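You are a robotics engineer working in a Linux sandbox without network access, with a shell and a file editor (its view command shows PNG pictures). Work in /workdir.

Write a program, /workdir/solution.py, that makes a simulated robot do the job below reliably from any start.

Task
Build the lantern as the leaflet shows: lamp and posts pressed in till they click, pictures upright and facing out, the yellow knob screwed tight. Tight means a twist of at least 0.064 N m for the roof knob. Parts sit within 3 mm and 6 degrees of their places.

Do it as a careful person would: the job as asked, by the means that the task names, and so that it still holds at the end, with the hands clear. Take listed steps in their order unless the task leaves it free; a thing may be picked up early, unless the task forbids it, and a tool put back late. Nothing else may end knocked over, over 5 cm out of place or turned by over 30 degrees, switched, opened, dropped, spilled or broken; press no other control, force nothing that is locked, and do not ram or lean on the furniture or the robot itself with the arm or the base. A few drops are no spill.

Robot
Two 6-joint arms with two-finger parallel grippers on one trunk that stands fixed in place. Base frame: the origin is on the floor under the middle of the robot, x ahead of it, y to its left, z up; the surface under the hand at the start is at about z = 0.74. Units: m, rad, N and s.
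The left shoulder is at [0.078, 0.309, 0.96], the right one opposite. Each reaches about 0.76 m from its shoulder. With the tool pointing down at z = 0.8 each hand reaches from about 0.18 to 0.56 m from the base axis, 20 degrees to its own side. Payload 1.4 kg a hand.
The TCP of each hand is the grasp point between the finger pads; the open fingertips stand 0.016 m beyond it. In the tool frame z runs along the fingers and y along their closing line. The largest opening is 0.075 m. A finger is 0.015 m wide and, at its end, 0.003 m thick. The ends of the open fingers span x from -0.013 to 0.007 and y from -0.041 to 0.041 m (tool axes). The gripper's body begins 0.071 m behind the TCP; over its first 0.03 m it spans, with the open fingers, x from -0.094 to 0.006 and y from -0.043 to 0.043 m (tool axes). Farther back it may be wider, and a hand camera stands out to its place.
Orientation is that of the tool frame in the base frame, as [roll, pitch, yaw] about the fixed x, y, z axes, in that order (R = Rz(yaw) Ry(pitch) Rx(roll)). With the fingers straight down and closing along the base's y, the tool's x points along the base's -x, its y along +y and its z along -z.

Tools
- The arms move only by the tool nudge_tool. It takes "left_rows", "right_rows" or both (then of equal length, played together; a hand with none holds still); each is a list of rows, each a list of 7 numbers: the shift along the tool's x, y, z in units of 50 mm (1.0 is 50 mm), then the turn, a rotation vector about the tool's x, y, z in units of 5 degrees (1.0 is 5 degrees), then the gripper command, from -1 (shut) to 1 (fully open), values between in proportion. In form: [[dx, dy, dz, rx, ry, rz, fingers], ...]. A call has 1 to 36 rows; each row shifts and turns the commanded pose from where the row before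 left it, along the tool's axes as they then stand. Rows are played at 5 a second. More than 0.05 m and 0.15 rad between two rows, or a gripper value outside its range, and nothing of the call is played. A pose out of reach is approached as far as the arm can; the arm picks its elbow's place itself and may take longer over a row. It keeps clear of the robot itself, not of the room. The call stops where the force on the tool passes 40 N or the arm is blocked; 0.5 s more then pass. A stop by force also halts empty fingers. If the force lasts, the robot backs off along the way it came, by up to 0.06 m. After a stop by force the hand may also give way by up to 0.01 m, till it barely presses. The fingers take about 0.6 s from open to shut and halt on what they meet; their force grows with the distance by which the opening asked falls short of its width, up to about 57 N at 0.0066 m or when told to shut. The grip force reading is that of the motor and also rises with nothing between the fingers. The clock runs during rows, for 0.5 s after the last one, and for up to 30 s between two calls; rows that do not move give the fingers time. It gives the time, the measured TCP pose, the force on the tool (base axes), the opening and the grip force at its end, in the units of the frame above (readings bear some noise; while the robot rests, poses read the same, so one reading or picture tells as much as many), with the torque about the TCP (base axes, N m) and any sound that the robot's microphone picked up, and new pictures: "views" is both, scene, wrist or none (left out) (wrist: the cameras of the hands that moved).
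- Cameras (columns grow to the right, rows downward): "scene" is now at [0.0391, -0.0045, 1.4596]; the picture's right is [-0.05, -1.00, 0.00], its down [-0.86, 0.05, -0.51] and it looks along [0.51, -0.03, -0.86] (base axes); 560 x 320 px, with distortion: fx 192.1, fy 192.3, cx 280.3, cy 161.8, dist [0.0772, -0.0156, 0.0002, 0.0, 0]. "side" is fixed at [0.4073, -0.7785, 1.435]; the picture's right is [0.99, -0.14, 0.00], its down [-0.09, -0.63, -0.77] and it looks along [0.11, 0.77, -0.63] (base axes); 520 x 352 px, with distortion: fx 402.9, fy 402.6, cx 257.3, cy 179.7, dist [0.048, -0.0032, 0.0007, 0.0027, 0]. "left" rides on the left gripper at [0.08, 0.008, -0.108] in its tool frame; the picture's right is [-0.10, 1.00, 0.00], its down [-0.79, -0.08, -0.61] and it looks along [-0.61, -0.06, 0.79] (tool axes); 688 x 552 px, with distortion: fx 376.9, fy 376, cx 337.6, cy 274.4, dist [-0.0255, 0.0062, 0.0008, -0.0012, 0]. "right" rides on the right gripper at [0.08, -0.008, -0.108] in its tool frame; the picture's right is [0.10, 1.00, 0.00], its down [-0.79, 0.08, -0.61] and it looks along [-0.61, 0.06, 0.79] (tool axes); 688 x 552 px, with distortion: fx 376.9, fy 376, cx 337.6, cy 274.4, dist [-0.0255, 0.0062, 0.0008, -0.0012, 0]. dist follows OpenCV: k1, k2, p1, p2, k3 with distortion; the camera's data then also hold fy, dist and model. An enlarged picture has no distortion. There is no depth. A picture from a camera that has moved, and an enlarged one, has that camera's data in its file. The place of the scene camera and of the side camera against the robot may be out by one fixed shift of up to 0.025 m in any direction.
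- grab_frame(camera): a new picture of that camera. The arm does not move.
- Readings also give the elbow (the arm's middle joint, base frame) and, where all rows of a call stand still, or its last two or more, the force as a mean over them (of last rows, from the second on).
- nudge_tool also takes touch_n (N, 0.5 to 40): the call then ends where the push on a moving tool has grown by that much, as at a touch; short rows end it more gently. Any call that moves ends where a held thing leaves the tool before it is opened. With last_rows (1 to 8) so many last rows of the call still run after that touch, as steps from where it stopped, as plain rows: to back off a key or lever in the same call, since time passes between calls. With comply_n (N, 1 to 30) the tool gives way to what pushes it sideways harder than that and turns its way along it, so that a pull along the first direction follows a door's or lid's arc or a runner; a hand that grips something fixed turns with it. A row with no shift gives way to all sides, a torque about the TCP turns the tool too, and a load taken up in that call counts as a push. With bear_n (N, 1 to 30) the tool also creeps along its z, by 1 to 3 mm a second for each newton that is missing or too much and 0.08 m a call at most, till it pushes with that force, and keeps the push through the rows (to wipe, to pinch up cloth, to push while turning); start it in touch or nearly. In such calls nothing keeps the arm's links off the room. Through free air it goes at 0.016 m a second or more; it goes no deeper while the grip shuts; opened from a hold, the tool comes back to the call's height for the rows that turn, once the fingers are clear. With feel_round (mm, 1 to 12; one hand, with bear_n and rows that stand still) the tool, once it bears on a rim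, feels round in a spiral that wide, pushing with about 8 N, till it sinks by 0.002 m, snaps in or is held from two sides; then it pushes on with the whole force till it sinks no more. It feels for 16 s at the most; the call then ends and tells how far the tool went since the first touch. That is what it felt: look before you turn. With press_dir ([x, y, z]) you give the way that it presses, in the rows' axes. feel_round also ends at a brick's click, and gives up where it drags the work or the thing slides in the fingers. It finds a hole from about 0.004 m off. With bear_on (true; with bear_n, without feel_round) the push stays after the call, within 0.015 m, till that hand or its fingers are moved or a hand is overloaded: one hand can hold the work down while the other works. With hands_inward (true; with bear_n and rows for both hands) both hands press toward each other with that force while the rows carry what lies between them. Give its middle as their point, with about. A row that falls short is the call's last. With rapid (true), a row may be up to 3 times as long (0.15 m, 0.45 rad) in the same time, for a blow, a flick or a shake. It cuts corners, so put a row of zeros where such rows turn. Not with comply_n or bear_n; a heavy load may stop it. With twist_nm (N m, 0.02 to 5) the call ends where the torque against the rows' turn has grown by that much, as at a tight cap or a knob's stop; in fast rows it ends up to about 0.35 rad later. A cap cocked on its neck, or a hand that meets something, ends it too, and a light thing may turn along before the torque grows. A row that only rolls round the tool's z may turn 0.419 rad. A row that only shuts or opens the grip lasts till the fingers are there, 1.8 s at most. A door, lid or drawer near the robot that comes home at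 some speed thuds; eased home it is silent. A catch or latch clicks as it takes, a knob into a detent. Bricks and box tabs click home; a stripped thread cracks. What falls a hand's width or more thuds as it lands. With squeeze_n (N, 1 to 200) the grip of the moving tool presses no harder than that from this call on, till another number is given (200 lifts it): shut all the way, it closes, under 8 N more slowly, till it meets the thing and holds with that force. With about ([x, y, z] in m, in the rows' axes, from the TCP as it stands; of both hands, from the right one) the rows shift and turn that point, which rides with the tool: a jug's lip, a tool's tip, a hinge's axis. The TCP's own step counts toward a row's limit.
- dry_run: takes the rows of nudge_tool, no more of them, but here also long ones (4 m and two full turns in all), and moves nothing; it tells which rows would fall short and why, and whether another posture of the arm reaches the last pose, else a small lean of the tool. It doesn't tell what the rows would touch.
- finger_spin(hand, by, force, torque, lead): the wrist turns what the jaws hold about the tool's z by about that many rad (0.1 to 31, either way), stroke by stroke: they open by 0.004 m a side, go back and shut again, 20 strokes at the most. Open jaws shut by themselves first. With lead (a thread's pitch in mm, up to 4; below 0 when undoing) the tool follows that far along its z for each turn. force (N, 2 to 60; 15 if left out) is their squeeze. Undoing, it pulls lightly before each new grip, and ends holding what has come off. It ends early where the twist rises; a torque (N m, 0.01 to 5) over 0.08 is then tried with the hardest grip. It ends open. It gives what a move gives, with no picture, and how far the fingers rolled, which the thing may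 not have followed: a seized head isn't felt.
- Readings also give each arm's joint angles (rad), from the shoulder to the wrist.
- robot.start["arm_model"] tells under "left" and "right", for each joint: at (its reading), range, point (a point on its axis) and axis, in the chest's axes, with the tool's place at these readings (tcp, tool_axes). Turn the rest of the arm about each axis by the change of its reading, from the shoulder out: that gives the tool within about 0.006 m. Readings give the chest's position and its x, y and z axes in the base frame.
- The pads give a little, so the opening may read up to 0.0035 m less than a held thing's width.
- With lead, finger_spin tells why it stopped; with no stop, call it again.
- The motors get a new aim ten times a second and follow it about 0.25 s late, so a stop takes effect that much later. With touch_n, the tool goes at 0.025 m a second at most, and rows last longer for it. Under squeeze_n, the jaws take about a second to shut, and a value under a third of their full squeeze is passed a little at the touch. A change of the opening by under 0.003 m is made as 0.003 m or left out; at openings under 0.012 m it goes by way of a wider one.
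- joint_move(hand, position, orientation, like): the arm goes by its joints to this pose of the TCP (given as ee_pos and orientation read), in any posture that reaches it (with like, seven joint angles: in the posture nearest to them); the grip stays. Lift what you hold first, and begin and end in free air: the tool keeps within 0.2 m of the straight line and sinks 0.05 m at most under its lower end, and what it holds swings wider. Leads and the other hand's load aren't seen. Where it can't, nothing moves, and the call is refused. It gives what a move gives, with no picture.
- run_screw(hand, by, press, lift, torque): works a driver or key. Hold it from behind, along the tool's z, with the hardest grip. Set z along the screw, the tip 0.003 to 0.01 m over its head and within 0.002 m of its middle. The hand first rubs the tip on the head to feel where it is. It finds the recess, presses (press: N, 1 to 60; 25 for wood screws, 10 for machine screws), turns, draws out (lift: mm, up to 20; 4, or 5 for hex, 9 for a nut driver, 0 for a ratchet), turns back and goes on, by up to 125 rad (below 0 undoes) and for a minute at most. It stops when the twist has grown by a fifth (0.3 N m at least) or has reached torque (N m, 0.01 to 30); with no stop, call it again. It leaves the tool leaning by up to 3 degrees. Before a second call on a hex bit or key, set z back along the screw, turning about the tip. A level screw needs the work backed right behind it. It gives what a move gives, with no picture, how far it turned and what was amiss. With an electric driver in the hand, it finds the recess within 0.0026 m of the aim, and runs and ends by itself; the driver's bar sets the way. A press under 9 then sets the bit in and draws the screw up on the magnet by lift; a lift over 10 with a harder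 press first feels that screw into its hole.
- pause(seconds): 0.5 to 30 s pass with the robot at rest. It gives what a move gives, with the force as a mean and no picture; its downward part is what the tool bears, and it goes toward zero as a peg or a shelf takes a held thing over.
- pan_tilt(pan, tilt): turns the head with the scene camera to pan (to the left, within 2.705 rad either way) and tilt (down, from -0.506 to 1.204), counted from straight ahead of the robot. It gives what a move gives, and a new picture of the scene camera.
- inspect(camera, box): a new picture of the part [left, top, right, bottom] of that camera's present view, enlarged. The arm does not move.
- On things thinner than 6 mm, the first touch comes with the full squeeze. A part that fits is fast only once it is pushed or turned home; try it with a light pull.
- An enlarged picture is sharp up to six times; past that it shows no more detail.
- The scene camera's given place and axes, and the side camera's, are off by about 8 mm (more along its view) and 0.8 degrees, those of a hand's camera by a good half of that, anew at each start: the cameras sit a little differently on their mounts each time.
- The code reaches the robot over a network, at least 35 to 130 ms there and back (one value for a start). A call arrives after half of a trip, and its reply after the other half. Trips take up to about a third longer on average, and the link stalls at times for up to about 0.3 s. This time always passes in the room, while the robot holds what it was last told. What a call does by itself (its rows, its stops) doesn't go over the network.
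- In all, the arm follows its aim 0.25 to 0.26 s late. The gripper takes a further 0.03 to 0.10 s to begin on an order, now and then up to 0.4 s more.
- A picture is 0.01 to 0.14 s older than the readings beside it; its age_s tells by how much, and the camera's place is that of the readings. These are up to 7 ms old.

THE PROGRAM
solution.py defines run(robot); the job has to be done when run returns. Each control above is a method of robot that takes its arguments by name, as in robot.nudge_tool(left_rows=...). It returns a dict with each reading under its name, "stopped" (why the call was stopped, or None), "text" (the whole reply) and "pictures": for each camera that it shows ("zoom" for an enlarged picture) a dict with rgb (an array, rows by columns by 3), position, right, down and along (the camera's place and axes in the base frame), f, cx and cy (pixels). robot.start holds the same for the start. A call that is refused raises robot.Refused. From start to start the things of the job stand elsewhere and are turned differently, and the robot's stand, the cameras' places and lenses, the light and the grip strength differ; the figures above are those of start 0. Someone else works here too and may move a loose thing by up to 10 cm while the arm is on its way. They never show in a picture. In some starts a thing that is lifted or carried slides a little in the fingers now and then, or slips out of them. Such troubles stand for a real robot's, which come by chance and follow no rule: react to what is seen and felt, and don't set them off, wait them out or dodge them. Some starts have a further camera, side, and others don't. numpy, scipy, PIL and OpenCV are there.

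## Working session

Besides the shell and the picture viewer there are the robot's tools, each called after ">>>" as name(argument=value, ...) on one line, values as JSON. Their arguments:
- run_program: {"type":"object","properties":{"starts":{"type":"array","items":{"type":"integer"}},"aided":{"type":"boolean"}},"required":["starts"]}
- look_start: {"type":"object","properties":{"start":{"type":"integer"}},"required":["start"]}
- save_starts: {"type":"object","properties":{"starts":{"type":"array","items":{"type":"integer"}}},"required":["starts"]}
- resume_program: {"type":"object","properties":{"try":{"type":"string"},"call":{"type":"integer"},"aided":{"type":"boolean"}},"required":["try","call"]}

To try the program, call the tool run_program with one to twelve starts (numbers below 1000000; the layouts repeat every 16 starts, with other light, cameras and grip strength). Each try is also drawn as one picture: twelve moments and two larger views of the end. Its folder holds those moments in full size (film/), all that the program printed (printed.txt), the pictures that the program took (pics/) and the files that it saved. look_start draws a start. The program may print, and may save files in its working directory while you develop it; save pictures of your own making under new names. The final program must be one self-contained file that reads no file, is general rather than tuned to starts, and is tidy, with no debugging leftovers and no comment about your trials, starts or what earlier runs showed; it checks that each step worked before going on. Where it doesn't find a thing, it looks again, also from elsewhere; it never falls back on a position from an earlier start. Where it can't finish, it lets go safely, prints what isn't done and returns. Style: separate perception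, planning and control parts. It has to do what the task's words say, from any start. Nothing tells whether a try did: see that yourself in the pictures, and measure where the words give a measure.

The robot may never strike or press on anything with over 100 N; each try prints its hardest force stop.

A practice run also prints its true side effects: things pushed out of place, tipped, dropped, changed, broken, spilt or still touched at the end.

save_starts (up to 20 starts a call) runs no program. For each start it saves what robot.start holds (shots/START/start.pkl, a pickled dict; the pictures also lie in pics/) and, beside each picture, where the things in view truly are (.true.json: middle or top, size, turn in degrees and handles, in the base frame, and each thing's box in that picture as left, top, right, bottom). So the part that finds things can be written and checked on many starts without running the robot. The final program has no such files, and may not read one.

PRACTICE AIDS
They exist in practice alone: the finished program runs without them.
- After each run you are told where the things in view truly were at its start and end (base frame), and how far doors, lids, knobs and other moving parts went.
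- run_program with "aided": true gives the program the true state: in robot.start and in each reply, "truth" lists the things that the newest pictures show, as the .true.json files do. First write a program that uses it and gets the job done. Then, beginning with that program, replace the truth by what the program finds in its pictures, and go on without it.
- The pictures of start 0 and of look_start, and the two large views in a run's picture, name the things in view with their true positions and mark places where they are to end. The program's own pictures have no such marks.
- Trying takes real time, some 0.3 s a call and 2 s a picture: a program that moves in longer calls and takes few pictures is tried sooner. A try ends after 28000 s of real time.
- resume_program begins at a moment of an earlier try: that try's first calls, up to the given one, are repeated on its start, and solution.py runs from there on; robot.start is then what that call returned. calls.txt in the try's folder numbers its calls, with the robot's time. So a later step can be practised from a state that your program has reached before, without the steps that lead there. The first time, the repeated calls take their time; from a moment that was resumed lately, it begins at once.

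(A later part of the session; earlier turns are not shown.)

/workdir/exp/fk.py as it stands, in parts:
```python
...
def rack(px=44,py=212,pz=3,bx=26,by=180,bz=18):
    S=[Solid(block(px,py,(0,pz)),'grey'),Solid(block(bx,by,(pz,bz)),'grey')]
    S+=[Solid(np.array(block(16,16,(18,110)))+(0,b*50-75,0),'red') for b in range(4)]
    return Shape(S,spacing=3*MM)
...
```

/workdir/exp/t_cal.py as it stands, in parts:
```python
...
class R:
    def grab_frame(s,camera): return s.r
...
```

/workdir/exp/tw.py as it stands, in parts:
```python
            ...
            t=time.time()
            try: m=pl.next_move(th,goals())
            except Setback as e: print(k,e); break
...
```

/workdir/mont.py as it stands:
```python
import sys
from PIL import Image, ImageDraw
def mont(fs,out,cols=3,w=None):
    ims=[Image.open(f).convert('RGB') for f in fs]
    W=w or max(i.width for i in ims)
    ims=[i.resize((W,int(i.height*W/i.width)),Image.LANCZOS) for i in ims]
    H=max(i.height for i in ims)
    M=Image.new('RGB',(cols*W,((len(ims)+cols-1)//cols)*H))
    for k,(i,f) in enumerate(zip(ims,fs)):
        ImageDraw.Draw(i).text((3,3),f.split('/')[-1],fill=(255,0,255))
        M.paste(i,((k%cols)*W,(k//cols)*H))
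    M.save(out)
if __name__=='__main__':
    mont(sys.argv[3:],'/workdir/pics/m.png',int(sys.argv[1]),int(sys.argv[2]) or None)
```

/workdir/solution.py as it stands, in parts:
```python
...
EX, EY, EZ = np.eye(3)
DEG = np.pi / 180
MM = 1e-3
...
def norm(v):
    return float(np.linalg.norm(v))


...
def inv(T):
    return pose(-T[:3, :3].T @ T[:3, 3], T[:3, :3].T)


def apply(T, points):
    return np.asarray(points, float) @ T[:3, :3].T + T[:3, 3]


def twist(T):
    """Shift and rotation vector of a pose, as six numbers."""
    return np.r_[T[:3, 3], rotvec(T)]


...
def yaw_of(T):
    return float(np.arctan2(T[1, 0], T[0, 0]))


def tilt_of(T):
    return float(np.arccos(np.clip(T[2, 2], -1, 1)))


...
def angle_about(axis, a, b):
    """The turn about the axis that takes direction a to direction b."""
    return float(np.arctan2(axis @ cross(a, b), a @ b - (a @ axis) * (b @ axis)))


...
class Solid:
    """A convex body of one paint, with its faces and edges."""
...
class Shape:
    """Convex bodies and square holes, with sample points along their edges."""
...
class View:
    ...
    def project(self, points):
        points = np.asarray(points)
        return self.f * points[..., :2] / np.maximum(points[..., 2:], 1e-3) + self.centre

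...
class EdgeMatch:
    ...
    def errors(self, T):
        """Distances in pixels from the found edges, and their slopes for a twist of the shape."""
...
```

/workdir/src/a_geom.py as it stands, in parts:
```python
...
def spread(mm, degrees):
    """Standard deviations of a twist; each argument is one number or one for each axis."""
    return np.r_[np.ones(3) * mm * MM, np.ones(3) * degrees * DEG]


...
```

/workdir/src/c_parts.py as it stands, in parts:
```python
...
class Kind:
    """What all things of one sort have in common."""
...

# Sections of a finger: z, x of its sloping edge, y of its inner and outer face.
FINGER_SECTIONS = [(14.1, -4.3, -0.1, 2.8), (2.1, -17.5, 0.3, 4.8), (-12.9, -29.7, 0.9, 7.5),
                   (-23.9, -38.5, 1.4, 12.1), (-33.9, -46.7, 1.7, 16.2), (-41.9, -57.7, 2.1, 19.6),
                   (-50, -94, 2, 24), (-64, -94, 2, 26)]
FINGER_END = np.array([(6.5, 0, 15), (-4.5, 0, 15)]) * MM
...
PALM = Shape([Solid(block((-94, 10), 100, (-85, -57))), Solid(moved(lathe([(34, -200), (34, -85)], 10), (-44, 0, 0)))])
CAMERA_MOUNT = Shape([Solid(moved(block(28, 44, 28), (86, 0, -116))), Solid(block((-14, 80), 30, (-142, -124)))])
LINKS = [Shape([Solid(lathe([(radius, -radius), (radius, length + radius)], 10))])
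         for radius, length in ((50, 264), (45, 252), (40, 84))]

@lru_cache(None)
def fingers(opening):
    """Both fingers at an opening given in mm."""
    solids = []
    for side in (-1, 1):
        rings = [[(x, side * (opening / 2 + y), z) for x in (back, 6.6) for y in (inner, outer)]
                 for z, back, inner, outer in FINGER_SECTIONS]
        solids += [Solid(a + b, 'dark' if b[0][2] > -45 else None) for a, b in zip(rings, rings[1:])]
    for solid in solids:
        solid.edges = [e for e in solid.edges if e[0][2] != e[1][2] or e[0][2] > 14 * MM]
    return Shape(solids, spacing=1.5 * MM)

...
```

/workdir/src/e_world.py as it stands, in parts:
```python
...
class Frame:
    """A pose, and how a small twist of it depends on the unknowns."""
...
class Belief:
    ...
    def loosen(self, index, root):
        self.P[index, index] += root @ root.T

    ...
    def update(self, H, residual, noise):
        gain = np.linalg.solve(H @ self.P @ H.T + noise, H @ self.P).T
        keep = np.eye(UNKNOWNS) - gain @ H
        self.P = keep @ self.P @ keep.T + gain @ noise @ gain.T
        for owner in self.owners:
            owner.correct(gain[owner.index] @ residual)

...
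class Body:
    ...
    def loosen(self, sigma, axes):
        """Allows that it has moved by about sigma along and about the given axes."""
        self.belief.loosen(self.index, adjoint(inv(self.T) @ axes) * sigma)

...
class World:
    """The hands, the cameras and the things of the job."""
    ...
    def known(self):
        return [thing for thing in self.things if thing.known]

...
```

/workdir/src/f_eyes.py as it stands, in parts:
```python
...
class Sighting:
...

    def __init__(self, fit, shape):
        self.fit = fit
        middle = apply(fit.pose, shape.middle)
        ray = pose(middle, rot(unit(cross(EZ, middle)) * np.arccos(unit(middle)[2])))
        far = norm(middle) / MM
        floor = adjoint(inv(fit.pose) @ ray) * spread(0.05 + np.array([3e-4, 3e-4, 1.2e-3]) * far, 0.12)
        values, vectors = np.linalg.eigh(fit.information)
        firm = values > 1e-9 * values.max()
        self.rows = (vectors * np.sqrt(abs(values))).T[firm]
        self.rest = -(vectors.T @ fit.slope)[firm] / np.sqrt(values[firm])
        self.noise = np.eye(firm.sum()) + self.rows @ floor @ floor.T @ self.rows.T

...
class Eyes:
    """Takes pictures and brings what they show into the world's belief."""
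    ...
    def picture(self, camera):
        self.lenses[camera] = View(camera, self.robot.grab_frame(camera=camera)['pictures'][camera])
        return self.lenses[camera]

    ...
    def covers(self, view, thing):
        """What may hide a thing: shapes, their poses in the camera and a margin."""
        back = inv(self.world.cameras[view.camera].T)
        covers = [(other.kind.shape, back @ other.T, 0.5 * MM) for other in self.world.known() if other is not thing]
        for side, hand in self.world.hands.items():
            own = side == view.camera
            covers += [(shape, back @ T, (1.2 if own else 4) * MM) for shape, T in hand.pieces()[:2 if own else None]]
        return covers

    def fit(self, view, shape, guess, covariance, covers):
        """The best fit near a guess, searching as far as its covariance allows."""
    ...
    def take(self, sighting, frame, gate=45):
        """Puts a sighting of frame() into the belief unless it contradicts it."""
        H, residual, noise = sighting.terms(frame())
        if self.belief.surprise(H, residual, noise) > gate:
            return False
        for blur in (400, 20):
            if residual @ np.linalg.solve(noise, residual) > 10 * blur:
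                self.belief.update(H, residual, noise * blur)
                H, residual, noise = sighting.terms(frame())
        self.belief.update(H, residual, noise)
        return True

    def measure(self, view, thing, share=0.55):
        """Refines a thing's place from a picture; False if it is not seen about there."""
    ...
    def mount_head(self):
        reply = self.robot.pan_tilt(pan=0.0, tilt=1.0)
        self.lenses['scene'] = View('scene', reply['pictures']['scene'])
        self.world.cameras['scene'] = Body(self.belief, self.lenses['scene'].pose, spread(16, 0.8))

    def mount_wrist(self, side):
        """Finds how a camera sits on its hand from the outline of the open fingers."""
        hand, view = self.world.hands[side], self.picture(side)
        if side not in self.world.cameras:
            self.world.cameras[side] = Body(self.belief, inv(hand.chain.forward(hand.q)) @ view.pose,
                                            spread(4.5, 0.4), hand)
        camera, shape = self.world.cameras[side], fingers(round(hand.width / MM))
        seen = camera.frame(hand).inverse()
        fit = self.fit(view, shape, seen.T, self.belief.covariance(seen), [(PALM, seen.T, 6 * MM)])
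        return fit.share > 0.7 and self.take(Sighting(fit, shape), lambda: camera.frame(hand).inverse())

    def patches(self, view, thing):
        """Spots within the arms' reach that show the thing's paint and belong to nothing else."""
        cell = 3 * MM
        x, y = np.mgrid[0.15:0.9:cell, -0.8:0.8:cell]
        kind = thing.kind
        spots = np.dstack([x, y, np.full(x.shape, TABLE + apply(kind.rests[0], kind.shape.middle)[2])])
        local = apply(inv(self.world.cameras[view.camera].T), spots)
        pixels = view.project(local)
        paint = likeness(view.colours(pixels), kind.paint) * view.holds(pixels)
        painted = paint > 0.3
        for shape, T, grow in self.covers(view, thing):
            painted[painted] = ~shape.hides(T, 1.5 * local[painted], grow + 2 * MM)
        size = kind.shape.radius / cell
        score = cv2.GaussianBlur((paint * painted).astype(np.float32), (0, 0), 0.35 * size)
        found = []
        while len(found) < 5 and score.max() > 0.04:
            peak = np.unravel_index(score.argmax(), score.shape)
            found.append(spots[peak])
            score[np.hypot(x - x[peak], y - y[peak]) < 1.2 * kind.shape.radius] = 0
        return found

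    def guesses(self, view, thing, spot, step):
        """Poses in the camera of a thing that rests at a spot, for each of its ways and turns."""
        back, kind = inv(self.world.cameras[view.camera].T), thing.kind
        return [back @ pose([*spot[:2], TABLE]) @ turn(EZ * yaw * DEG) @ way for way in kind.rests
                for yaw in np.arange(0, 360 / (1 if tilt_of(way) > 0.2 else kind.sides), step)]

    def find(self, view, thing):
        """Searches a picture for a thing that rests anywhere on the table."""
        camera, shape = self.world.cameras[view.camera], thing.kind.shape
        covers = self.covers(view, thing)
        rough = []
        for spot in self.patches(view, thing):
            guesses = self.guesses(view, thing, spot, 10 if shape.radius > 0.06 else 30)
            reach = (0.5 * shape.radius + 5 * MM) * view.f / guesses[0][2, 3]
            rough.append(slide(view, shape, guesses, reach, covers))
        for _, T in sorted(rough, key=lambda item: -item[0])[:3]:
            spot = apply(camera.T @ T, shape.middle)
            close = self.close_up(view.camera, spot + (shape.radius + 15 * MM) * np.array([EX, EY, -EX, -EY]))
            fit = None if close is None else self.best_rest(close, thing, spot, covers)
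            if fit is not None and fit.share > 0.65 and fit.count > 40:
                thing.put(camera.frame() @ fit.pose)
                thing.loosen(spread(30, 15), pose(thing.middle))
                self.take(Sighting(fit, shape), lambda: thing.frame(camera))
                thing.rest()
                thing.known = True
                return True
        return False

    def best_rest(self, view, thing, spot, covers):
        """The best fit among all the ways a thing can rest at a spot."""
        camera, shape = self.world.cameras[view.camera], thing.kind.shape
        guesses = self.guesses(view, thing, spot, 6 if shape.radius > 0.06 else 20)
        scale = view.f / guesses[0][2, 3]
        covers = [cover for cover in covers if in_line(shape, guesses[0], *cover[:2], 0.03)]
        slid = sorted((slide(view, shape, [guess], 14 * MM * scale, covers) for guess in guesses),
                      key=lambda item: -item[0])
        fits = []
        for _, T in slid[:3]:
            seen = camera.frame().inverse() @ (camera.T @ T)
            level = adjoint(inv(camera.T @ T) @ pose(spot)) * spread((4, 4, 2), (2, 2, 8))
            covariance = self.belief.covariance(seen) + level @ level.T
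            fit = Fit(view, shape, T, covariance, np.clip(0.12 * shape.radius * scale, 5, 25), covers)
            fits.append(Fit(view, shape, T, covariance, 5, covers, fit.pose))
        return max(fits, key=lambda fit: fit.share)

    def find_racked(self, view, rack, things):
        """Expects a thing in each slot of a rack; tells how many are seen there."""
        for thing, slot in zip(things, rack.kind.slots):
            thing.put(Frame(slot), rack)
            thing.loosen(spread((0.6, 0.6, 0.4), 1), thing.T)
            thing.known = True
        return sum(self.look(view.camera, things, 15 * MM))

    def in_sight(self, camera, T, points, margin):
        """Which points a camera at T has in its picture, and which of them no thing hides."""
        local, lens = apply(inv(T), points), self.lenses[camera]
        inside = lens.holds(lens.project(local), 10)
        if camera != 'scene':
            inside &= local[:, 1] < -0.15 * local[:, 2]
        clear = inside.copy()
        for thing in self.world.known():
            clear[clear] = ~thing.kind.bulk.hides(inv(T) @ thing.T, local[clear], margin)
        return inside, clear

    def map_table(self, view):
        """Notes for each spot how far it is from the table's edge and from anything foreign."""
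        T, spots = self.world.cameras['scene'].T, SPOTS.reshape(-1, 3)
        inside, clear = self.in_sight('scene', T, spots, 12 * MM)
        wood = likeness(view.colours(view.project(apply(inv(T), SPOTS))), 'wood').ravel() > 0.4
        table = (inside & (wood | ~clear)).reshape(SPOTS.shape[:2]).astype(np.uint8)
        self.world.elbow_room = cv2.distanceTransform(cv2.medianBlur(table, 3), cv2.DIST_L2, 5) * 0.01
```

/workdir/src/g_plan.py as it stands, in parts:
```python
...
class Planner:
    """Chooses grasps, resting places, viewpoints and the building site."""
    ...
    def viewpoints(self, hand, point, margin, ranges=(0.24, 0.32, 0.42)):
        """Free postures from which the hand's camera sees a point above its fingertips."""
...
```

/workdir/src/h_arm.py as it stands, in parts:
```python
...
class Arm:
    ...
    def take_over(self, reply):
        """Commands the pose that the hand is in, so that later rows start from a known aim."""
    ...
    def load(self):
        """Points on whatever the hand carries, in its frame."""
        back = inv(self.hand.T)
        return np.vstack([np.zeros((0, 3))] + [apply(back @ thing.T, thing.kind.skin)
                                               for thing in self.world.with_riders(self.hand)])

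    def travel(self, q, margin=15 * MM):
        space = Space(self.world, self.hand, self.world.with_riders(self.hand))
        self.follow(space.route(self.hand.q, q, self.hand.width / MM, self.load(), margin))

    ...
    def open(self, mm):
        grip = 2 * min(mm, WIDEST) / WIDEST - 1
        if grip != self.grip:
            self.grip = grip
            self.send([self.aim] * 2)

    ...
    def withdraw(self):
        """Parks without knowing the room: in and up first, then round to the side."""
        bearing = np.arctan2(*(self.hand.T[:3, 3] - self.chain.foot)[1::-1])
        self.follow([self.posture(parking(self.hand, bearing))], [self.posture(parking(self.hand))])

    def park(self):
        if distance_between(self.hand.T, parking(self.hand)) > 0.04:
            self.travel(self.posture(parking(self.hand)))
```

```bash
cd /workdir && cat > src/i_task.py <<'E'


# ---------------------------------------------------------------- the job

class Builder:
    """Carries out the leaflet's steps, checking each before the next."""

    def __init__(self, robot):
        self.robot = robot
        self.world = World(robot.start)
        self.eyes = Eyes(robot, self.world)
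        self.planner = Planner(self.world)
        self.arms = {hand: Arm(robot, self.world, hand) for hand in self.world.hands.values()}

    # ---- getting to know the table

    def survey(self):
        world, eyes = self.world, self.eyes
        for arm in self.arms.values():
            arm.take_over(self.robot.pause(seconds=0.5))
            arm.withdraw()
        eyes.mount_head()
        view = eyes.picture('scene')
        for thing in (world.leaflet, world.roof, world.base):
            eyes.find(view, thing)
        eyes.find_racked(view, world.post_rack, world.posts)
        eyes.find_racked(view, world.panel_rack, world.panels)
        for thing in (world.stand, world.lamp, world.knob):
            eyes.find(view, thing)
        eyes.map_table(view)

    def calibrate(self):
        """Learns each arm's errors by looking at the large parts from unlike postures."""
        world = self.world
        for hand, arm in self.arms.items():
            mounted = self.eyes.mount_wrist(arm.side)
            marks = sorted((world.base, world.roof), key=lambda thing: norm(thing.middle - hand.chain.foot))
            visited = []
            for margin in (60, 45, 35, 30):
                mark = marks[0] if len(visited) % 2 else world.base
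                postures = self.planner.viewpoints(hand, mark.middle, margin * MM)
                if postures:
                    visited.append(max(postures, key=lambda q: min([norm(q - old) for old in visited],
                                                                   default=-norm(q - hand.q))))
                    arm.travel(visited[-1], 0.8 * margin * MM)
                    mounted = mounted or self.eyes.mount_wrist(arm.side)
                    view = self.eyes.picture(arm.side)
                    for thing in [mark] + [other for other in marks if other is not mark]:
                        self.eyes.measure(view, thing)
            arm.park()

    def steps(self):
        return [('looking over the table', self.survey), ('checking the arms', self.calibrate)]


def run(robot):
    builder = Builder(robot)
    for name, step in builder.steps():
        step()
E
python - <<'E'
p='src/f_eyes.py'; s=open(p).read()
a=s.index('    def find_racked('); b=s.index('    def in_sight(')
s=s[:a]+'''    def find_racked(self, view, rack, things):
        """Finds a full rack, and a thing in each of its slots."""
        if not self.find(view, rack, filled(rack.kind, things[0].kind)):
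            return False
        for thing, slot in zip(things, rack.kind.slots):
            thing.put(Frame(slot), rack)
            thing.loosen(spread((0.5, 0.5, 0.3), 1), thing.T)
            thing.known = True
        return True

'''+s[b:]
s=s.replace("def patches(self, view, thing):","def patches(self, view, kind, covers):").replace("show the thing's paint","show a kind's paint")
s=s.replace("        kind = thing.kind\n        spots = np.dstack","        spots = np.dstack").replace("for shape, T, grow in self.covers(view, thing):\n            painted","for shape, T, grow in covers:\n            painted")
s=s.replace("def guesses(self, view, thing, spot, step):","def guesses(self, view, kind, spot, step):").replace("back, kind = inv(self.world.cameras[view.camera].T), thing.kind","back = inv(self.world.cameras[view.camera].T)")
s=s.replace('''    def find(self, view, thing):
        """Searches a picture for a thing that rests anywhere on the table."""
        camera, shape = self.world.cameras[view.camera], thing.kind.shape
''','''    def find(self, view, thing, kind=None):
        """Searches a picture for a thing that rests anywhere on the table."""
        kind = kind or thing.kind
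        camera, shape = self.world.cameras[view.camera], kind.shape
''')
s=s.replace("self.patches(view, thing)","self.patches(view, kind, covers)").replace("self.guesses(view, thing,","self.guesses(view, kind,").replace("self.best_rest(close, thing,","self.best_rest(close, kind,")
s=s.replace('''    def best_rest(self, view, thing, spot, covers):
        """The best fit among all the ways a thing can rest at a spot."""
        camera, shape = self.world.cameras[view.camera], thing.kind.shape''','''    def best_rest(self, view, kind, spot, covers):
        """The best fit among all the ways a thing can rest at a spot."""
        camera, shape = self.world.cameras[view.camera], kind.shape''')
open(p,'w').write(s)
p='src/c_parts.py'; s=open(p).read()
s=s.replace('''
# Sections of a finger''','''

@lru_cache(None)
def filled(rack, part):
    """A rack with a part in each slot, as one thing to look for."""
    parts = [Solid(apply(slot, part.bulk.solids[0].corners) / MM, part.paint) for slot in rack.slots]
    shape = Shape(parts + rack.shape.solids, spacing=4 * MM)
    return Kind(rack.name, shape, [shape.corners / MM], rack.rests, rack.sides)


# Sections of a finger''')
open(p,'w').write(s)
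E
cat > exp/dev.py <<'E'


# ================================================================ DEV
import pickle, time, traceback, os
np.set_printoptions(precision=1, suppress=True, linewidth=220)
DEV = dict(n=0, calls=0, truth={}, t0=time.time(), t=0)
def say(*a): print('[%d %.0fs]' % (DEV['calls'], DEV['t']), *a, flush=True)
def _draw(view, m, T):
    im = view.rgb.copy()
    if len(m.local):
        e, _ = m.errors(T)
        for p, w, ee in zip(view.project(apply(T, m.local)), m.weight, e):
            c = (0, 255, 0) if w > 0 and abs(ee) < 1.2 else (255, 0, 255) if w > 0 else (0, 80, 255)
            if abs(p).max() < 5000: cv2.circle(im, tuple((p * 16).round().astype(int).tolist()), 14, c, -1, cv2.LINE_AA, 4)
    return im
def _save(tag, view, fit, extra):
    DEV['n'] += 1
    name = 'v%03d_%s_%s' % (DEV['n'], view.camera, tag.replace(' ', ''))
    cv2.imwrite(name + '.jpg', _draw(view, fit.match, fit.pose)[:, :, ::-1], [1, 85])
    DEV.setdefault('fits', {})[DEV['n']] = dict(tag=tag, camera=view.camera, f=view.f, centre=view.centre, pose=view.pose, shot=view.shot, result=fit.pose, **extra)
    return name[:4]
def _names(covers):
    names = {id(v.shape): k + '.shape' for k, v in globals().items() if isinstance(v, Kind)}
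    names.update({id(PALM): 'PALM', id(CAMERA_MOUNT): 'CAMERA_MOUNT'}); names.update({id(l): 'LINKS[%d]' % i for i, l in enumerate(LINKS)})
    return [(names.get(id(s)) or 'fingers(%d)' % round(2 * (s.corners[:, 1].max() / MM - FINGER_SECTIONS[-1][3])), T, g) for s, T, g in covers]
def hook(cls, name):
    def deco(f):
        old = getattr(cls, name)
        setattr(cls, name, lambda *a, **k: f(old, *a, **k))
    return deco
@hook(View, '__init__')
def _(old, self, camera, picture):
    old(self, camera, picture); self.shot = DEV['shot'] = DEV.get('shot', 0) + 1
    if KEEP: DEV.setdefault('shots', {})[self.shot] = cv2.imencode('.jpg', self.rgb, [1, 97, cv2.IMWRITE_JPEG_SAMPLING_FACTOR, cv2.IMWRITE_JPEG_SAMPLING_FACTOR_444])[1].tobytes()
@hook(Eyes, 'fit')
def _(old, self, view, shape, guess, covariance, covers):
    f = old(self, view, shape, guess, covariance, covers); DEV['fit'] = (f, dict(guess=guess, cov=covariance, covers=_names(covers))); return f
@hook(Belief, 'surprise')
def _(old, *a):
    s = old(*a); DEV.setdefault('su', []).append(round(s)); return s
@hook(Eyes, 'measure')
def _(old, self, view, thing, *a, **k):
    DEV['fit'] = None; DEV['su'] = []; C = self.world.cameras[view.camera].T
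    ok = old(self, view, thing, *a, **k)
    if DEV['fit']:
        f, ex = DEV['fit']; d = twist(inv(ex['guess']) @ f.pose); R = (C @ f.pose)[:3, :3]
        say('   ', _save(thing.kind.name, view, f, ex), view.camera, thing.kind.name, 'ok' if ok else 'NOT SEEN', '%.2f/%d' % (f.share, f.count), DEV['su'], R @ d[:3] / MM, R @ d[3:] / DEG)
    return ok
@hook(Eyes, 'mount_wrist')
def _(old, self, side):
    DEV['su'] = []; ok = old(self, side); f, ex = DEV['fit']
    say('   ', _save('fingers', f.match.view, f, ex), 'mount', side, ok, '%.2f' % f.share, DEV['su']); return ok
@hook(Eyes, 'best_rest')
def _(old, self, view, kind, spot, covers):
    f = old(self, view, kind, spot, covers); T = self.world.cameras[view.camera].T
    say('   ', _save('find' + kind.name, view, f, dict(spot=spot, cam=T, covers=_names(covers))), 'find', view.camera, kind.name, '%.2f/%d' % (f.share, f.count), apply(T @ f.pose, kind.shape.middle) / MM, 'yaw %.0f tilt %.0f' % (yaw_of(T @ f.pose) / DEG, tilt_of(T @ f.pose) / DEG))
    return f
@hook(Arm, 'settle')
def _(old, self, T, tolerance, points=FINGER_END, *a, **k):
    c = DEV['calls']; r = old(self, T, tolerance, points, *a, **k)
    say('    settle', DEV['calls'] - c, (apply(self.hand.T, points) - apply(T, points)).mean(0) / MM); return r
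@hook(Planner, 'next_move')
def _(old, self, thing, *a, **k):
    t = time.time(); m = old(self, thing, *a, **k); g = m.grasp.tool
    say('  PLAN %s from %s %s w%.0f c=%.1f tilt %.0f yaw %.0f -> %s %s %.1fs' % (thing.kind.name, thing.middle / MM, m.hand.side, m.grasp.width, m.cost, angle_about(g[:3, 1], -EZ, g[:3, 2]) / DEG, np.arctan2(-g[0, 1], g[1, 1]) / DEG, m.goal[:3, 3] / MM, '' if m.final else 'STAGE', time.time() - t))
    return m
@hook(Setback, '__init__')
def _(old, self, *a): old(self, *a); say('  SETBACK', *a)
class Spy:
    def __init__(self, robot): DEV['robot'] = robot
    def __reduce__(self): return (str, ('robot',))
    def __getattr__(self, name):
        robot = DEV['robot']; f = getattr(robot, name)
        if name in ('start', 'Refused'): return f
        def call(**k):
            DEV['calls'] += 1
            try: r = f(**k)
            except robot.Refused as e: say('REFUSED', name, e); raise
            DEV['t'] = r.get('t', DEV['t']); DEV['last'] = r
            if name not in ('inspect', 'grab_frame', 'pan_tilt'):
                odd = [l for l in r['text'].split('\n') if l.split(':')[0] not in robot.start and 'allow' not in l and 'mean' not in l and 'queeze' not in l]
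                if odd or r['stopped']: say('    >>', name, r['stopped'], odd, [x for x in r if x not in robot.start and 'mean' not in x])
            return r
        return call
def truth(b, *names):
    r = DEV['robot'].grab_frame(camera='scene'); DEV['calls'] += 1
    for t in r.get('truth', {}).get('things', []) if isinstance(r.get('truth'), dict) else r.get('truth', []):
        if not names or any(n in t['name'] for n in names):
            near = min(b.world.known(), key=lambda th: norm(th.middle - t['centre']) + (th.kind.name != t['name'].split()[-1]))
            say('    TRUTH', t['name'], np.array(t['centre']) / MM, t.get('yaw'), t.get('tilt'), 'mine off', (near.middle - t['centre']) / MM, '%.1f' % (yaw_of(near.T) / DEG))
class _P(pickle.Pickler):
    def persistent_id(self, o):
        if isinstance(o, Spy): return 'Spy'
        if isinstance(o, Kind): return next(k for k, v in globals().items() if v is o)
        if isinstance(o, type) and globals().get(o.__name__) is o and o.__module__ == Spy.__module__: return o.__name__
class _U(pickle.Unpickler):
    def persistent_load(self, k): return Spy(DEV['robot']) if k == 'Spy' else globals()[k]
def checkpoint(b, index):
    for v in b.eyes.lenses.values(): v.blurs = {}; v.rgb = v.rgb[:2, :2]
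    _P(open('state_%d.pkl' % DEV['calls'], 'wb')).dump((b, index, DEV['calls']))
def run(robot):
    first = 0
    if RESUME:
        DEV['robot'] = robot; b, first, DEV['calls'] = _U(open(RESUME, 'rb')).load()
    else: b = Builder(Spy(robot))
    try:
        for i, (name, step) in list(enumerate(b.steps()))[first:LAST]:
            say('STEP', i, name, 'real %.0fs' % (time.time() - DEV['t0']))
            if i: checkpoint(b, i)
            if hasattr(b, 'attempt'):
                if not b.attempt(step): say('GAVE UP', name); break
            else: step()
        else: say('ALL DONE'); checkpoint(b, i + 1)
        if 'extra' in globals(): extra(b)
        if 'truth' in robot.start: truth(b)
    except Exception: traceback.print_exc(file=__import__('sys').stdout)
    say('END real %.0fs cpu %.0fs' % (time.time() - DEV['t0'], time.process_time()))
    pickle.dump(DEV.get('fits'), open('fits.pkl', 'wb'))
    for k, v in DEV.get('shots', {}).items(): open('s%03d.bin' % k, 'wb').write(v)
E
cat > build.sh <<'E'
#!/bin/bash
# usage: build.sh final | build.sh [LAST] [RESUME file] [extra file]
cd /workdir
if [ "$1" = final ]; then cat src/*.py > solution.py; exit; fi
cat src/*.py exp/dev.py $3 > solution.py
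echo "LAST=${1:-99}; RESUME='${2:+/workdir/$2}'; KEEP=True" >> solution.py
python -m py_compile solution.py
E
chmod +x build.sh; ./build.sh
```

```text
(no output)
```

>>> run_program(starts=[0,14], aided=true)

```text
start 0: the program ran to its end; ended at 76 s after 39 calls; force stops 0; side effects: none; picture: runs/011_start0/film.png
truly, at the start (base frame, m): lantern base middle [0.39, -0.094, 0.753], turned 53.0 degrees; picture panel middle [0.5, -0.28, 0.789], turned -90.0 degrees; picture panel middle [0.56, -0.28, 0.789], turned -90.0 degrees; picture panel middle [0.5, -0.39, 0.789], turned -90.0 degrees; picture panel middle [0.56, -0.39, 0.789], turned -90.0 degrees; lantern roof middle [0.356, -0.31, 0.772], turned -94.0 degrees; corner post middle [0.53, 0.195, 0.798], turned -90.0 degrees; corner post middle [0.53, 0.145, 0.798], turned -90.0 degrees; corner post middle [0.53, 0.095, 0.798], turned -90.0 degrees; corner post middle [0.53, 0.045, 0.798], turned -90.0 degrees; candle lamp middle [0.374, 0.146, 0.758], turned -130.0 degrees; roof knob middle [0.608, 0.269, 0.752], turned 148.0 degrees
truly, at the end (base frame, m): lantern base middle [0.39, -0.094, 0.753], turned 53.0 degrees; picture panel middle [0.5, -0.28, 0.789], turned -90.0 degrees; picture panel middle [0.56, -0.28, 0.789], turned -90.0 degrees; picture panel middle [0.5, -0.39, 0.789], turned -90.0 degrees; picture panel middle [0.56, -0.39, 0.789], turned -90.0 degrees; lantern roof middle [0.356, -0.31, 0.772], turned -94.0 degrees; corner post middle [0.53, 0.195, 0.798], turned -90.0 degrees; corner post middle [0.53, 0.145, 0.798], turned -90.0 degrees; corner post middle [0.53, 0.095, 0.798], turned -90.0 degrees; corner post middle [0.53, 0.045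, 0.798], turned -90.0 degrees; candle lamp middle [0.374, 0.146, 0.758], turned -130.0 degrees; roof knob middle [0.608, 0.269, 0.752], turned 148.0 degrees
1
[17 13s]     v009 find scene stand 0.22/21 [730.2 699.7 744.3] yaw 45 tilt 0
[18 13s]     v010 find scene lamp 0.19/12 [211.8 444.9 757.2] yaw -58 tilt 90
[19 13s]     v011 find scene lamp 0.19/12 [211.6 464.8 757.2] yaw -51 tilt 90
[20 13s]     v012 find scene lamp 0.13/10 [191.7 515.4 752.8] yaw 104 tilt 90
[21 13s]     v013 find scene knob 0.81/82 [620.4 255.3 751.2] yaw 155 tilt 90
[21 13s] STEP 1 checking the arms real 20s
[22 13s]     v014 mount left True 1.00 [4]
[24 26s]     v015 left base ok 0.91/262 [3] [-17.3  10.3   2.5] [-1.4  0.9  1. ]
[24 26s]     v016 left roof ok 0.98/277 [25] [-1.   1.5  2.2] [ 0.8 -0.1  0.2]
[26 34s]     v017 left base ok 0.99/327 [7] [ 4.1 -1.7  4.2] [-1.8  0.2 -0. ]
[26 34s]     v018 left roof ok 0.97/244 [8] [-0.8  0.6  1.2] [ 0.4 -0.3  0.1]
[29 44s]     v019 left base ok 0.95/288 [6] [ 2.6  1.8 -0.1] [-0.1  0.5  0.1]
[31 50s]     v020 mount right True 1.00 [3]
[33 55s]     v021 right base ok 0.94/286 [4] [-1.8 12.1 -4.5] [-1.3 -3.2  3.3]
[33 55s]     v022 right roof ok 0.91/143 [7] [-1.2 -0.7  1.5] [ 0.3  0.1 -0. ]
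[35 61s]     v023 right roof ok 0.89/215 [6] [-4.3 -1.7  2.3] [-0.8  0.  -0.5]
[35 61s]     v024 right base ok 0.79/251 [10] [0.1 1.6 0.4] [-0.1 -0.4  0.1]
[37 70s]     v025 right base ok 0.85/262 [8] [ 4.8 -3.8  2.7] [ 0.2 -0.2 -0. ]
[37 70s]     v026 right roof ok 0.98/125 [2] [ 0.3 -0.  -0.7] [0.3 0.2 0.3]
[38 76s] ALL DONE
[39 76s]     TRUTH lantern base [390. -94. 753.] 53.0 0 mine off [ 0.3 -1.5 -0.5] 53.0
[39 76s]     TRUTH picture panel [ 500. -280.  789.] -90.0 0 mine off [ 1.4 -2.9 -0.1] 90.0
[39 76s]     TRUTH picture panel [ 560. -280.  789.] -90.0 0 mine off [ 1.4 -2.8 -0.1] 90.0
[39 76s]     TRUTH picture panel [ 500. -390.  789.] -90.0 0 mine off [ 1.5 -2.9  0.1] 90.0
[39 76s]     TRUTH picture panel [ 560. -390.  789.] -90.0 0 mine off [ 1.5 -2.8  0.1] 90.0
[39 76s]     TRUTH lantern roof [ 356. -310.  772.] -94.0 0 mine off [-0.3 -4.   0.7] 86.0
[39 76s]     TRUTH corner post [530. 195. 798.] -90.0 0 mine off [-0.9  0.7  0.3] 0.5
[39 76s]     TRUTH corner post [530. 145. 798.] -90.0 0 mine off [-0.5  0.7  0.2] 0.5
[39 76s]     TRUTH corner post [530.  95. 798.] -90.0 0 mine off [-0.1  0.7  0.1] 0.5
[39 76s]     TRUTH corner post [530.  45. 798.] -90.0 0 mine off [ 0.3  0.7 -0. ] 0.5
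[39 76s]     TRUTH candle lamp [374. 146. 758.] -130.0 90 mine off [155.7 -25.1  -8.8] 0.5
[39 76s]     TRUTH roof knob [608. 269. 752.] 148.0 90 mine off [-2.1  2.9  0.3] -151.5
[39 76s] END real 61s cpu 7s

start 14: the program ran to its end; ended at 81 s after 41 calls; force stops 0; side effects: none; picture: runs/011_start14/film.png
truly, at the start (base frame, m): lantern base middle [0.311, 0.011, 0.753], turned -161.0 degrees; picture panel middle [0.45, -0.13, 0.789], turned -90.0 degrees; picture panel middle [0.51, -0.13, 0.789], turned -90.0 degrees; picture panel middle [0.45, -0.24, 0.789], turned -90.0 degrees; picture panel middle [0.51, -0.24, 0.789], turned -90.0 degrees; lantern roof middle [0.309, -0.231, 0.772], turned -114.0 degrees; corner post middle [0.48, 0.345, 0.798], turned -90.0 degrees; corner post middle [0.48, 0.295, 0.798], turned -90.0 degrees; corner post middle [0.48, 0.245, 0.798], turned -90.0 degrees; corner post middle [0.48, 0.195, 0.798], turned -90.0 degrees; candle lamp middle [0.531, 0.287, 0.758], turned 47.0 degrees; roof knob middle [0.242, 0.135, 0.752], turned -54.0 degrees; leaflet middle [0.724, 0.032, 0.873], turned -89.0 degrees
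truly, at the end (base frame, m): lantern base middle [0.311, 0.011, 0.753], turned -161.0 degrees; picture panel middle [0.45, -0.13, 0.789], turned -90.0 degrees; picture panel middle [0.51, -0.13, 0.789], turned -90.0 degrees; picture panel middle [0.45, -0.24, 0.789], turned -90.0 degrees; picture panel middle [0.51, -0.24, 0.789], turned -90.0 degrees; lantern roof middle [0.309, -0.231, 0.772], turned -114.0 degrees; corner post middle [0.48, 0.345, 0.798], turned -90.0 degrees; corner post middle [0.48, 0.295, 0.798], turned -90.0 degrees; corner post middle [0.48, 0.245, 0.798], turned -90.0 degrees; corner post middle [0.48, 0.195, 0.798], turned -90.0 degrees; candle lamp middle [0.531, 0.287, 0.758], turned 47.0 degrees; roof knob middle [0.242, 0.135, 0.752], turned -54.0 degrees; cap block middle [0.37, -0.73, 0.755], turned -90.0 degrees
 scene lamp 0.16/12 [390.8 618.  759.8] yaw -148 tilt 90
[20 17s]     v012 find scene lamp 0.33/26 [801.7 -64.8 755.5] yaw -82 tilt 89
[21 17s]     v013 find scene lamp 0.16/12 [278.6 618.6 759.9] yaw -168 tilt 90
[22 17s]     v014 find scene knob 0.52/54 [ 296.9 -700.9  749. ] yaw 139 tilt 90
[23 17s]     v015 find scene knob 0.72/68 [265.8 153.  753.1] yaw -61 tilt 87
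[23 17s] STEP 1 checking the arms real 24s
[24 17s]     v016 mount left True 0.98 [8]
[26 29s]     v017 left base ok 0.99/196 [3] [-27.8 -16.5  -5.6] [ 0.9  0.6 -1.2]
[26 29s]     v018 left roof ok 0.82/230 [11] [-0.2 -1.6  1.3] [ 0.3 -0.2  0.4]
[28 37s]     v019 left base ok 0.94/318 [2] [-1.9 -1.2 -2.1] [ 0.2 -0.1 -0. ]
[28 37s]     v020 left roof ok 0.83/227 [5] [0.4 0.1 1.2] [ 0.2 -0.4  0.3]
[31 47s]     v021 left base ok 0.97/292 [7] [7.6 6.1 7.2] [ 0.5 -0.5 -0.5]
[33 54s]     v022 mount right True 0.99 [3]
[35 59s]     v023 right base ok 0.99/321 [6] [-14.2  12.1  -1.8] [ 0.7 -3.2  3.1]
[37 65s]     v024 right roof ok 0.94/223 [6] [-4.5 -4.3  3.5] [-0.4  0.3 -0.3]
[37 65s]     v025 right base ok 0.83/236 [9] [-0.3  1.6  0.8] [ 0.  -0.1  0.1]
[39 73s]     v026 right base ok 0.98/315 [13] [ 6.6 -2.9  6.5] [ 0.7 -0.5  0. ]
[39 73s]     v027 right roof ok 0.99/225 [2] [-0.2 -0.6 -0.5] [0.3 0.4 0. ]
[40 80s] ALL DONE
[41 80s]     TRUTH lantern base [311.  11. 753.] -161.0 0 mine off [ 7.5 -2.6 -0.3] 18.6
[41 80s]     TRUTH picture panel [ 450. -130.  789.] -90.0 0 mine off [ 6.7 -6.2  0.1] 89.2
[41 80s]     TRUTH picture panel [ 510. -130.  789.] -90.0 0 mine off [ 6.7 -7.   0.2] 89.2
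[41 80s]     TRUTH picture panel [ 450. -240.  789.] -90.0 0 mine off [ 5.2 -6.2  0.1] 89.2
[41 80s]     TRUTH picture panel [ 510. -240.  789.] -90.0 0 mine off [ 5.2 -7.   0.2] 89.2
[41 80s]     TRUTH lantern roof [ 309. -231.  772.] -114.0 0 mine off [ 4.2 -5.8  0.4] 65.2
[41 80s]     TRUTH corner post [480. 345. 798.] -90.0 0 mine off [12.5 -3.   0.2] -0.3
[41 80s]     TRUTH corner post [480. 295. 798.] -90.0 0 mine off [12.2 -3.   0.1] -0.3
[41 80s]     TRUTH corner post [480. 245. 798.] -90.0 0 mine off [11.9 -3.  -0.1] -0.3
[41 80s]     TRUTH corner post [480. 195. 798.] -90.0 0 mine off [11.6 -3.  -0.2] -0.3
[41 80s]     TRUTH candle lamp [531. 287. 758.] 47.0 90 mine off [-38.9 -19.8  -9. ] -0.3
[41 80s]     TRUTH roof knob [242. 135. 752.] -54.0 90 mine off [ 8.5 -2.7  1.1] -110.7
[41 80s]     TRUTH cap block [ 370. -730.  755.] -90.0 0 mine off [ 85.2 483.8  34.1] 89.2
[41 80s] END real 65s cpu 8s
```

```bash
cd /workdir && python - <<'E'
p='exp/dev.py'; s=open(p).read()
s=s.replace("def say(*a): print('[%d %.0fs]' % (DEV['calls'], DEV['t']), *a, flush=True)","def say(*a):\n    with open('log.txt', 'a') as f: print('[%d]' % DEV['calls'], *a, file=f)")
s=s.replace("say('END real %.0fs cpu %.0fs' %","print('END real %.0fs cpu %.0fs' %")
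open(p,'w').write(s)
E
grep -h find runs/011*/printed.txt; python mont.py 4 480 runs/011_start0/v00[1-9]*.jpg runs/011_start0/v01[0-3]*.jpg runs/011_start14/v00[1-3]*.jpg
```

```text
[9 13s]     v001 find scene leaflet 0.58/60 [316. 364. 866.] yaw -90 tilt 1
[10 13s]     v002 find scene leaflet 0.96/126 [ 718.6 -116.2  886.1] yaw 16 tilt 1
[11 13s]     v003 find scene roof 0.98/260 [ 360.2 -311.2  769.8] yaw 86 tilt 1
[12 13s]     v004 find scene base 0.98/303 [396.6 -98.9 747.4] yaw 54 tilt 1
[13 13s]     v005 find scene post rack 0.80/360 [536.9 104.9 801.2] yaw 1 tilt 0
[14 13s]     v006 find scene panel rack 0.90/484 [ 547.9 -354.8  788.9] yaw 0 tilt 0
[15 13s]     v007 find scene stand 0.20/21 [727.9 683.6 746.8] yaw -4 tilt 0
[16 13s]     v008 find scene stand 0.22/29 [853.1 807.1 745.5] yaw 167 tilt 1
[17 13s]     v009 find scene stand 0.22/21 [730.2 699.7 744.3] yaw 45 tilt 0
[18 13s]     v010 find scene lamp 0.19/12 [211.8 444.9 757.2] yaw -58 tilt 90
[19 13s]     v011 find scene lamp 0.19/12 [211.6 464.8 757.2] yaw -51 tilt 90
[20 13s]     v012 find scene lamp 0.13/10 [191.7 515.4 752.8] yaw 104 tilt 90
[21 13s]     v013 find scene knob 0.81/82 [620.4 255.3 751.2] yaw 155 tilt 90
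[9 17s]     v001 find scene leaflet 0.57/105 [680.9  38.5 851.3] yaw -7 tilt 5
[10 17s]     v002 find scene leaflet 0.62/31 [246.9 654.9 874.8] yaw 89 tilt 0
[11 17s]     v003 find scene leaflet 0.30/44 [ 847.1 -744.9  868.7] yaw -178 tilt 3
[12 17s]     v004 find scene roof 0.90/235 [ 311.2 -230.1  770.2] yaw 65 tilt 1
[13 17s]     v005 find scene base 0.86/238 [326.9  18.1 744.2] yaw 19 tilt 1
[14 17s]     v006 find scene post rack 0.80/423 [501.2 286.4 799.7] yaw 0 tilt 1
[15 17s]     v007 find scene panel rack 0.89/479 [ 496.8 -171.2  793. ] yaw -0 tilt 1
[16 17s]     v008 find scene stand 0.14/16 [892.6 235.6 748.1] yaw 158 tilt 0
[17 17s]     v009 find scene stand 0.26/27 [910.4 193.9 753.6] yaw 52 tilt 1
[18 17s]     v010 find scene stand 0.22/30 [816.7 161.8 749.7] yaw 105 tilt 1
[19 17s]     v011 find scene lamp 0.16/12 [390.8 618.  759.8] yaw -148 tilt 90
[20 17s]     v012 find scene lamp 0.33/26 [801.7 -64.8 755.5] yaw -82 tilt 89
[21 17s]     v013 find scene lamp 0.16/12 [278.6 618.6 759.9] yaw -168 tilt 90
[22 17s]     v014 find scene knob 0.52/54 [ 296.9 -700.9  749. ] yaw 139 tilt 90
[23 17s]     v015 find scene knob 0.72/68 [265.8 153.  753.1] yaw -61 tilt 87
```

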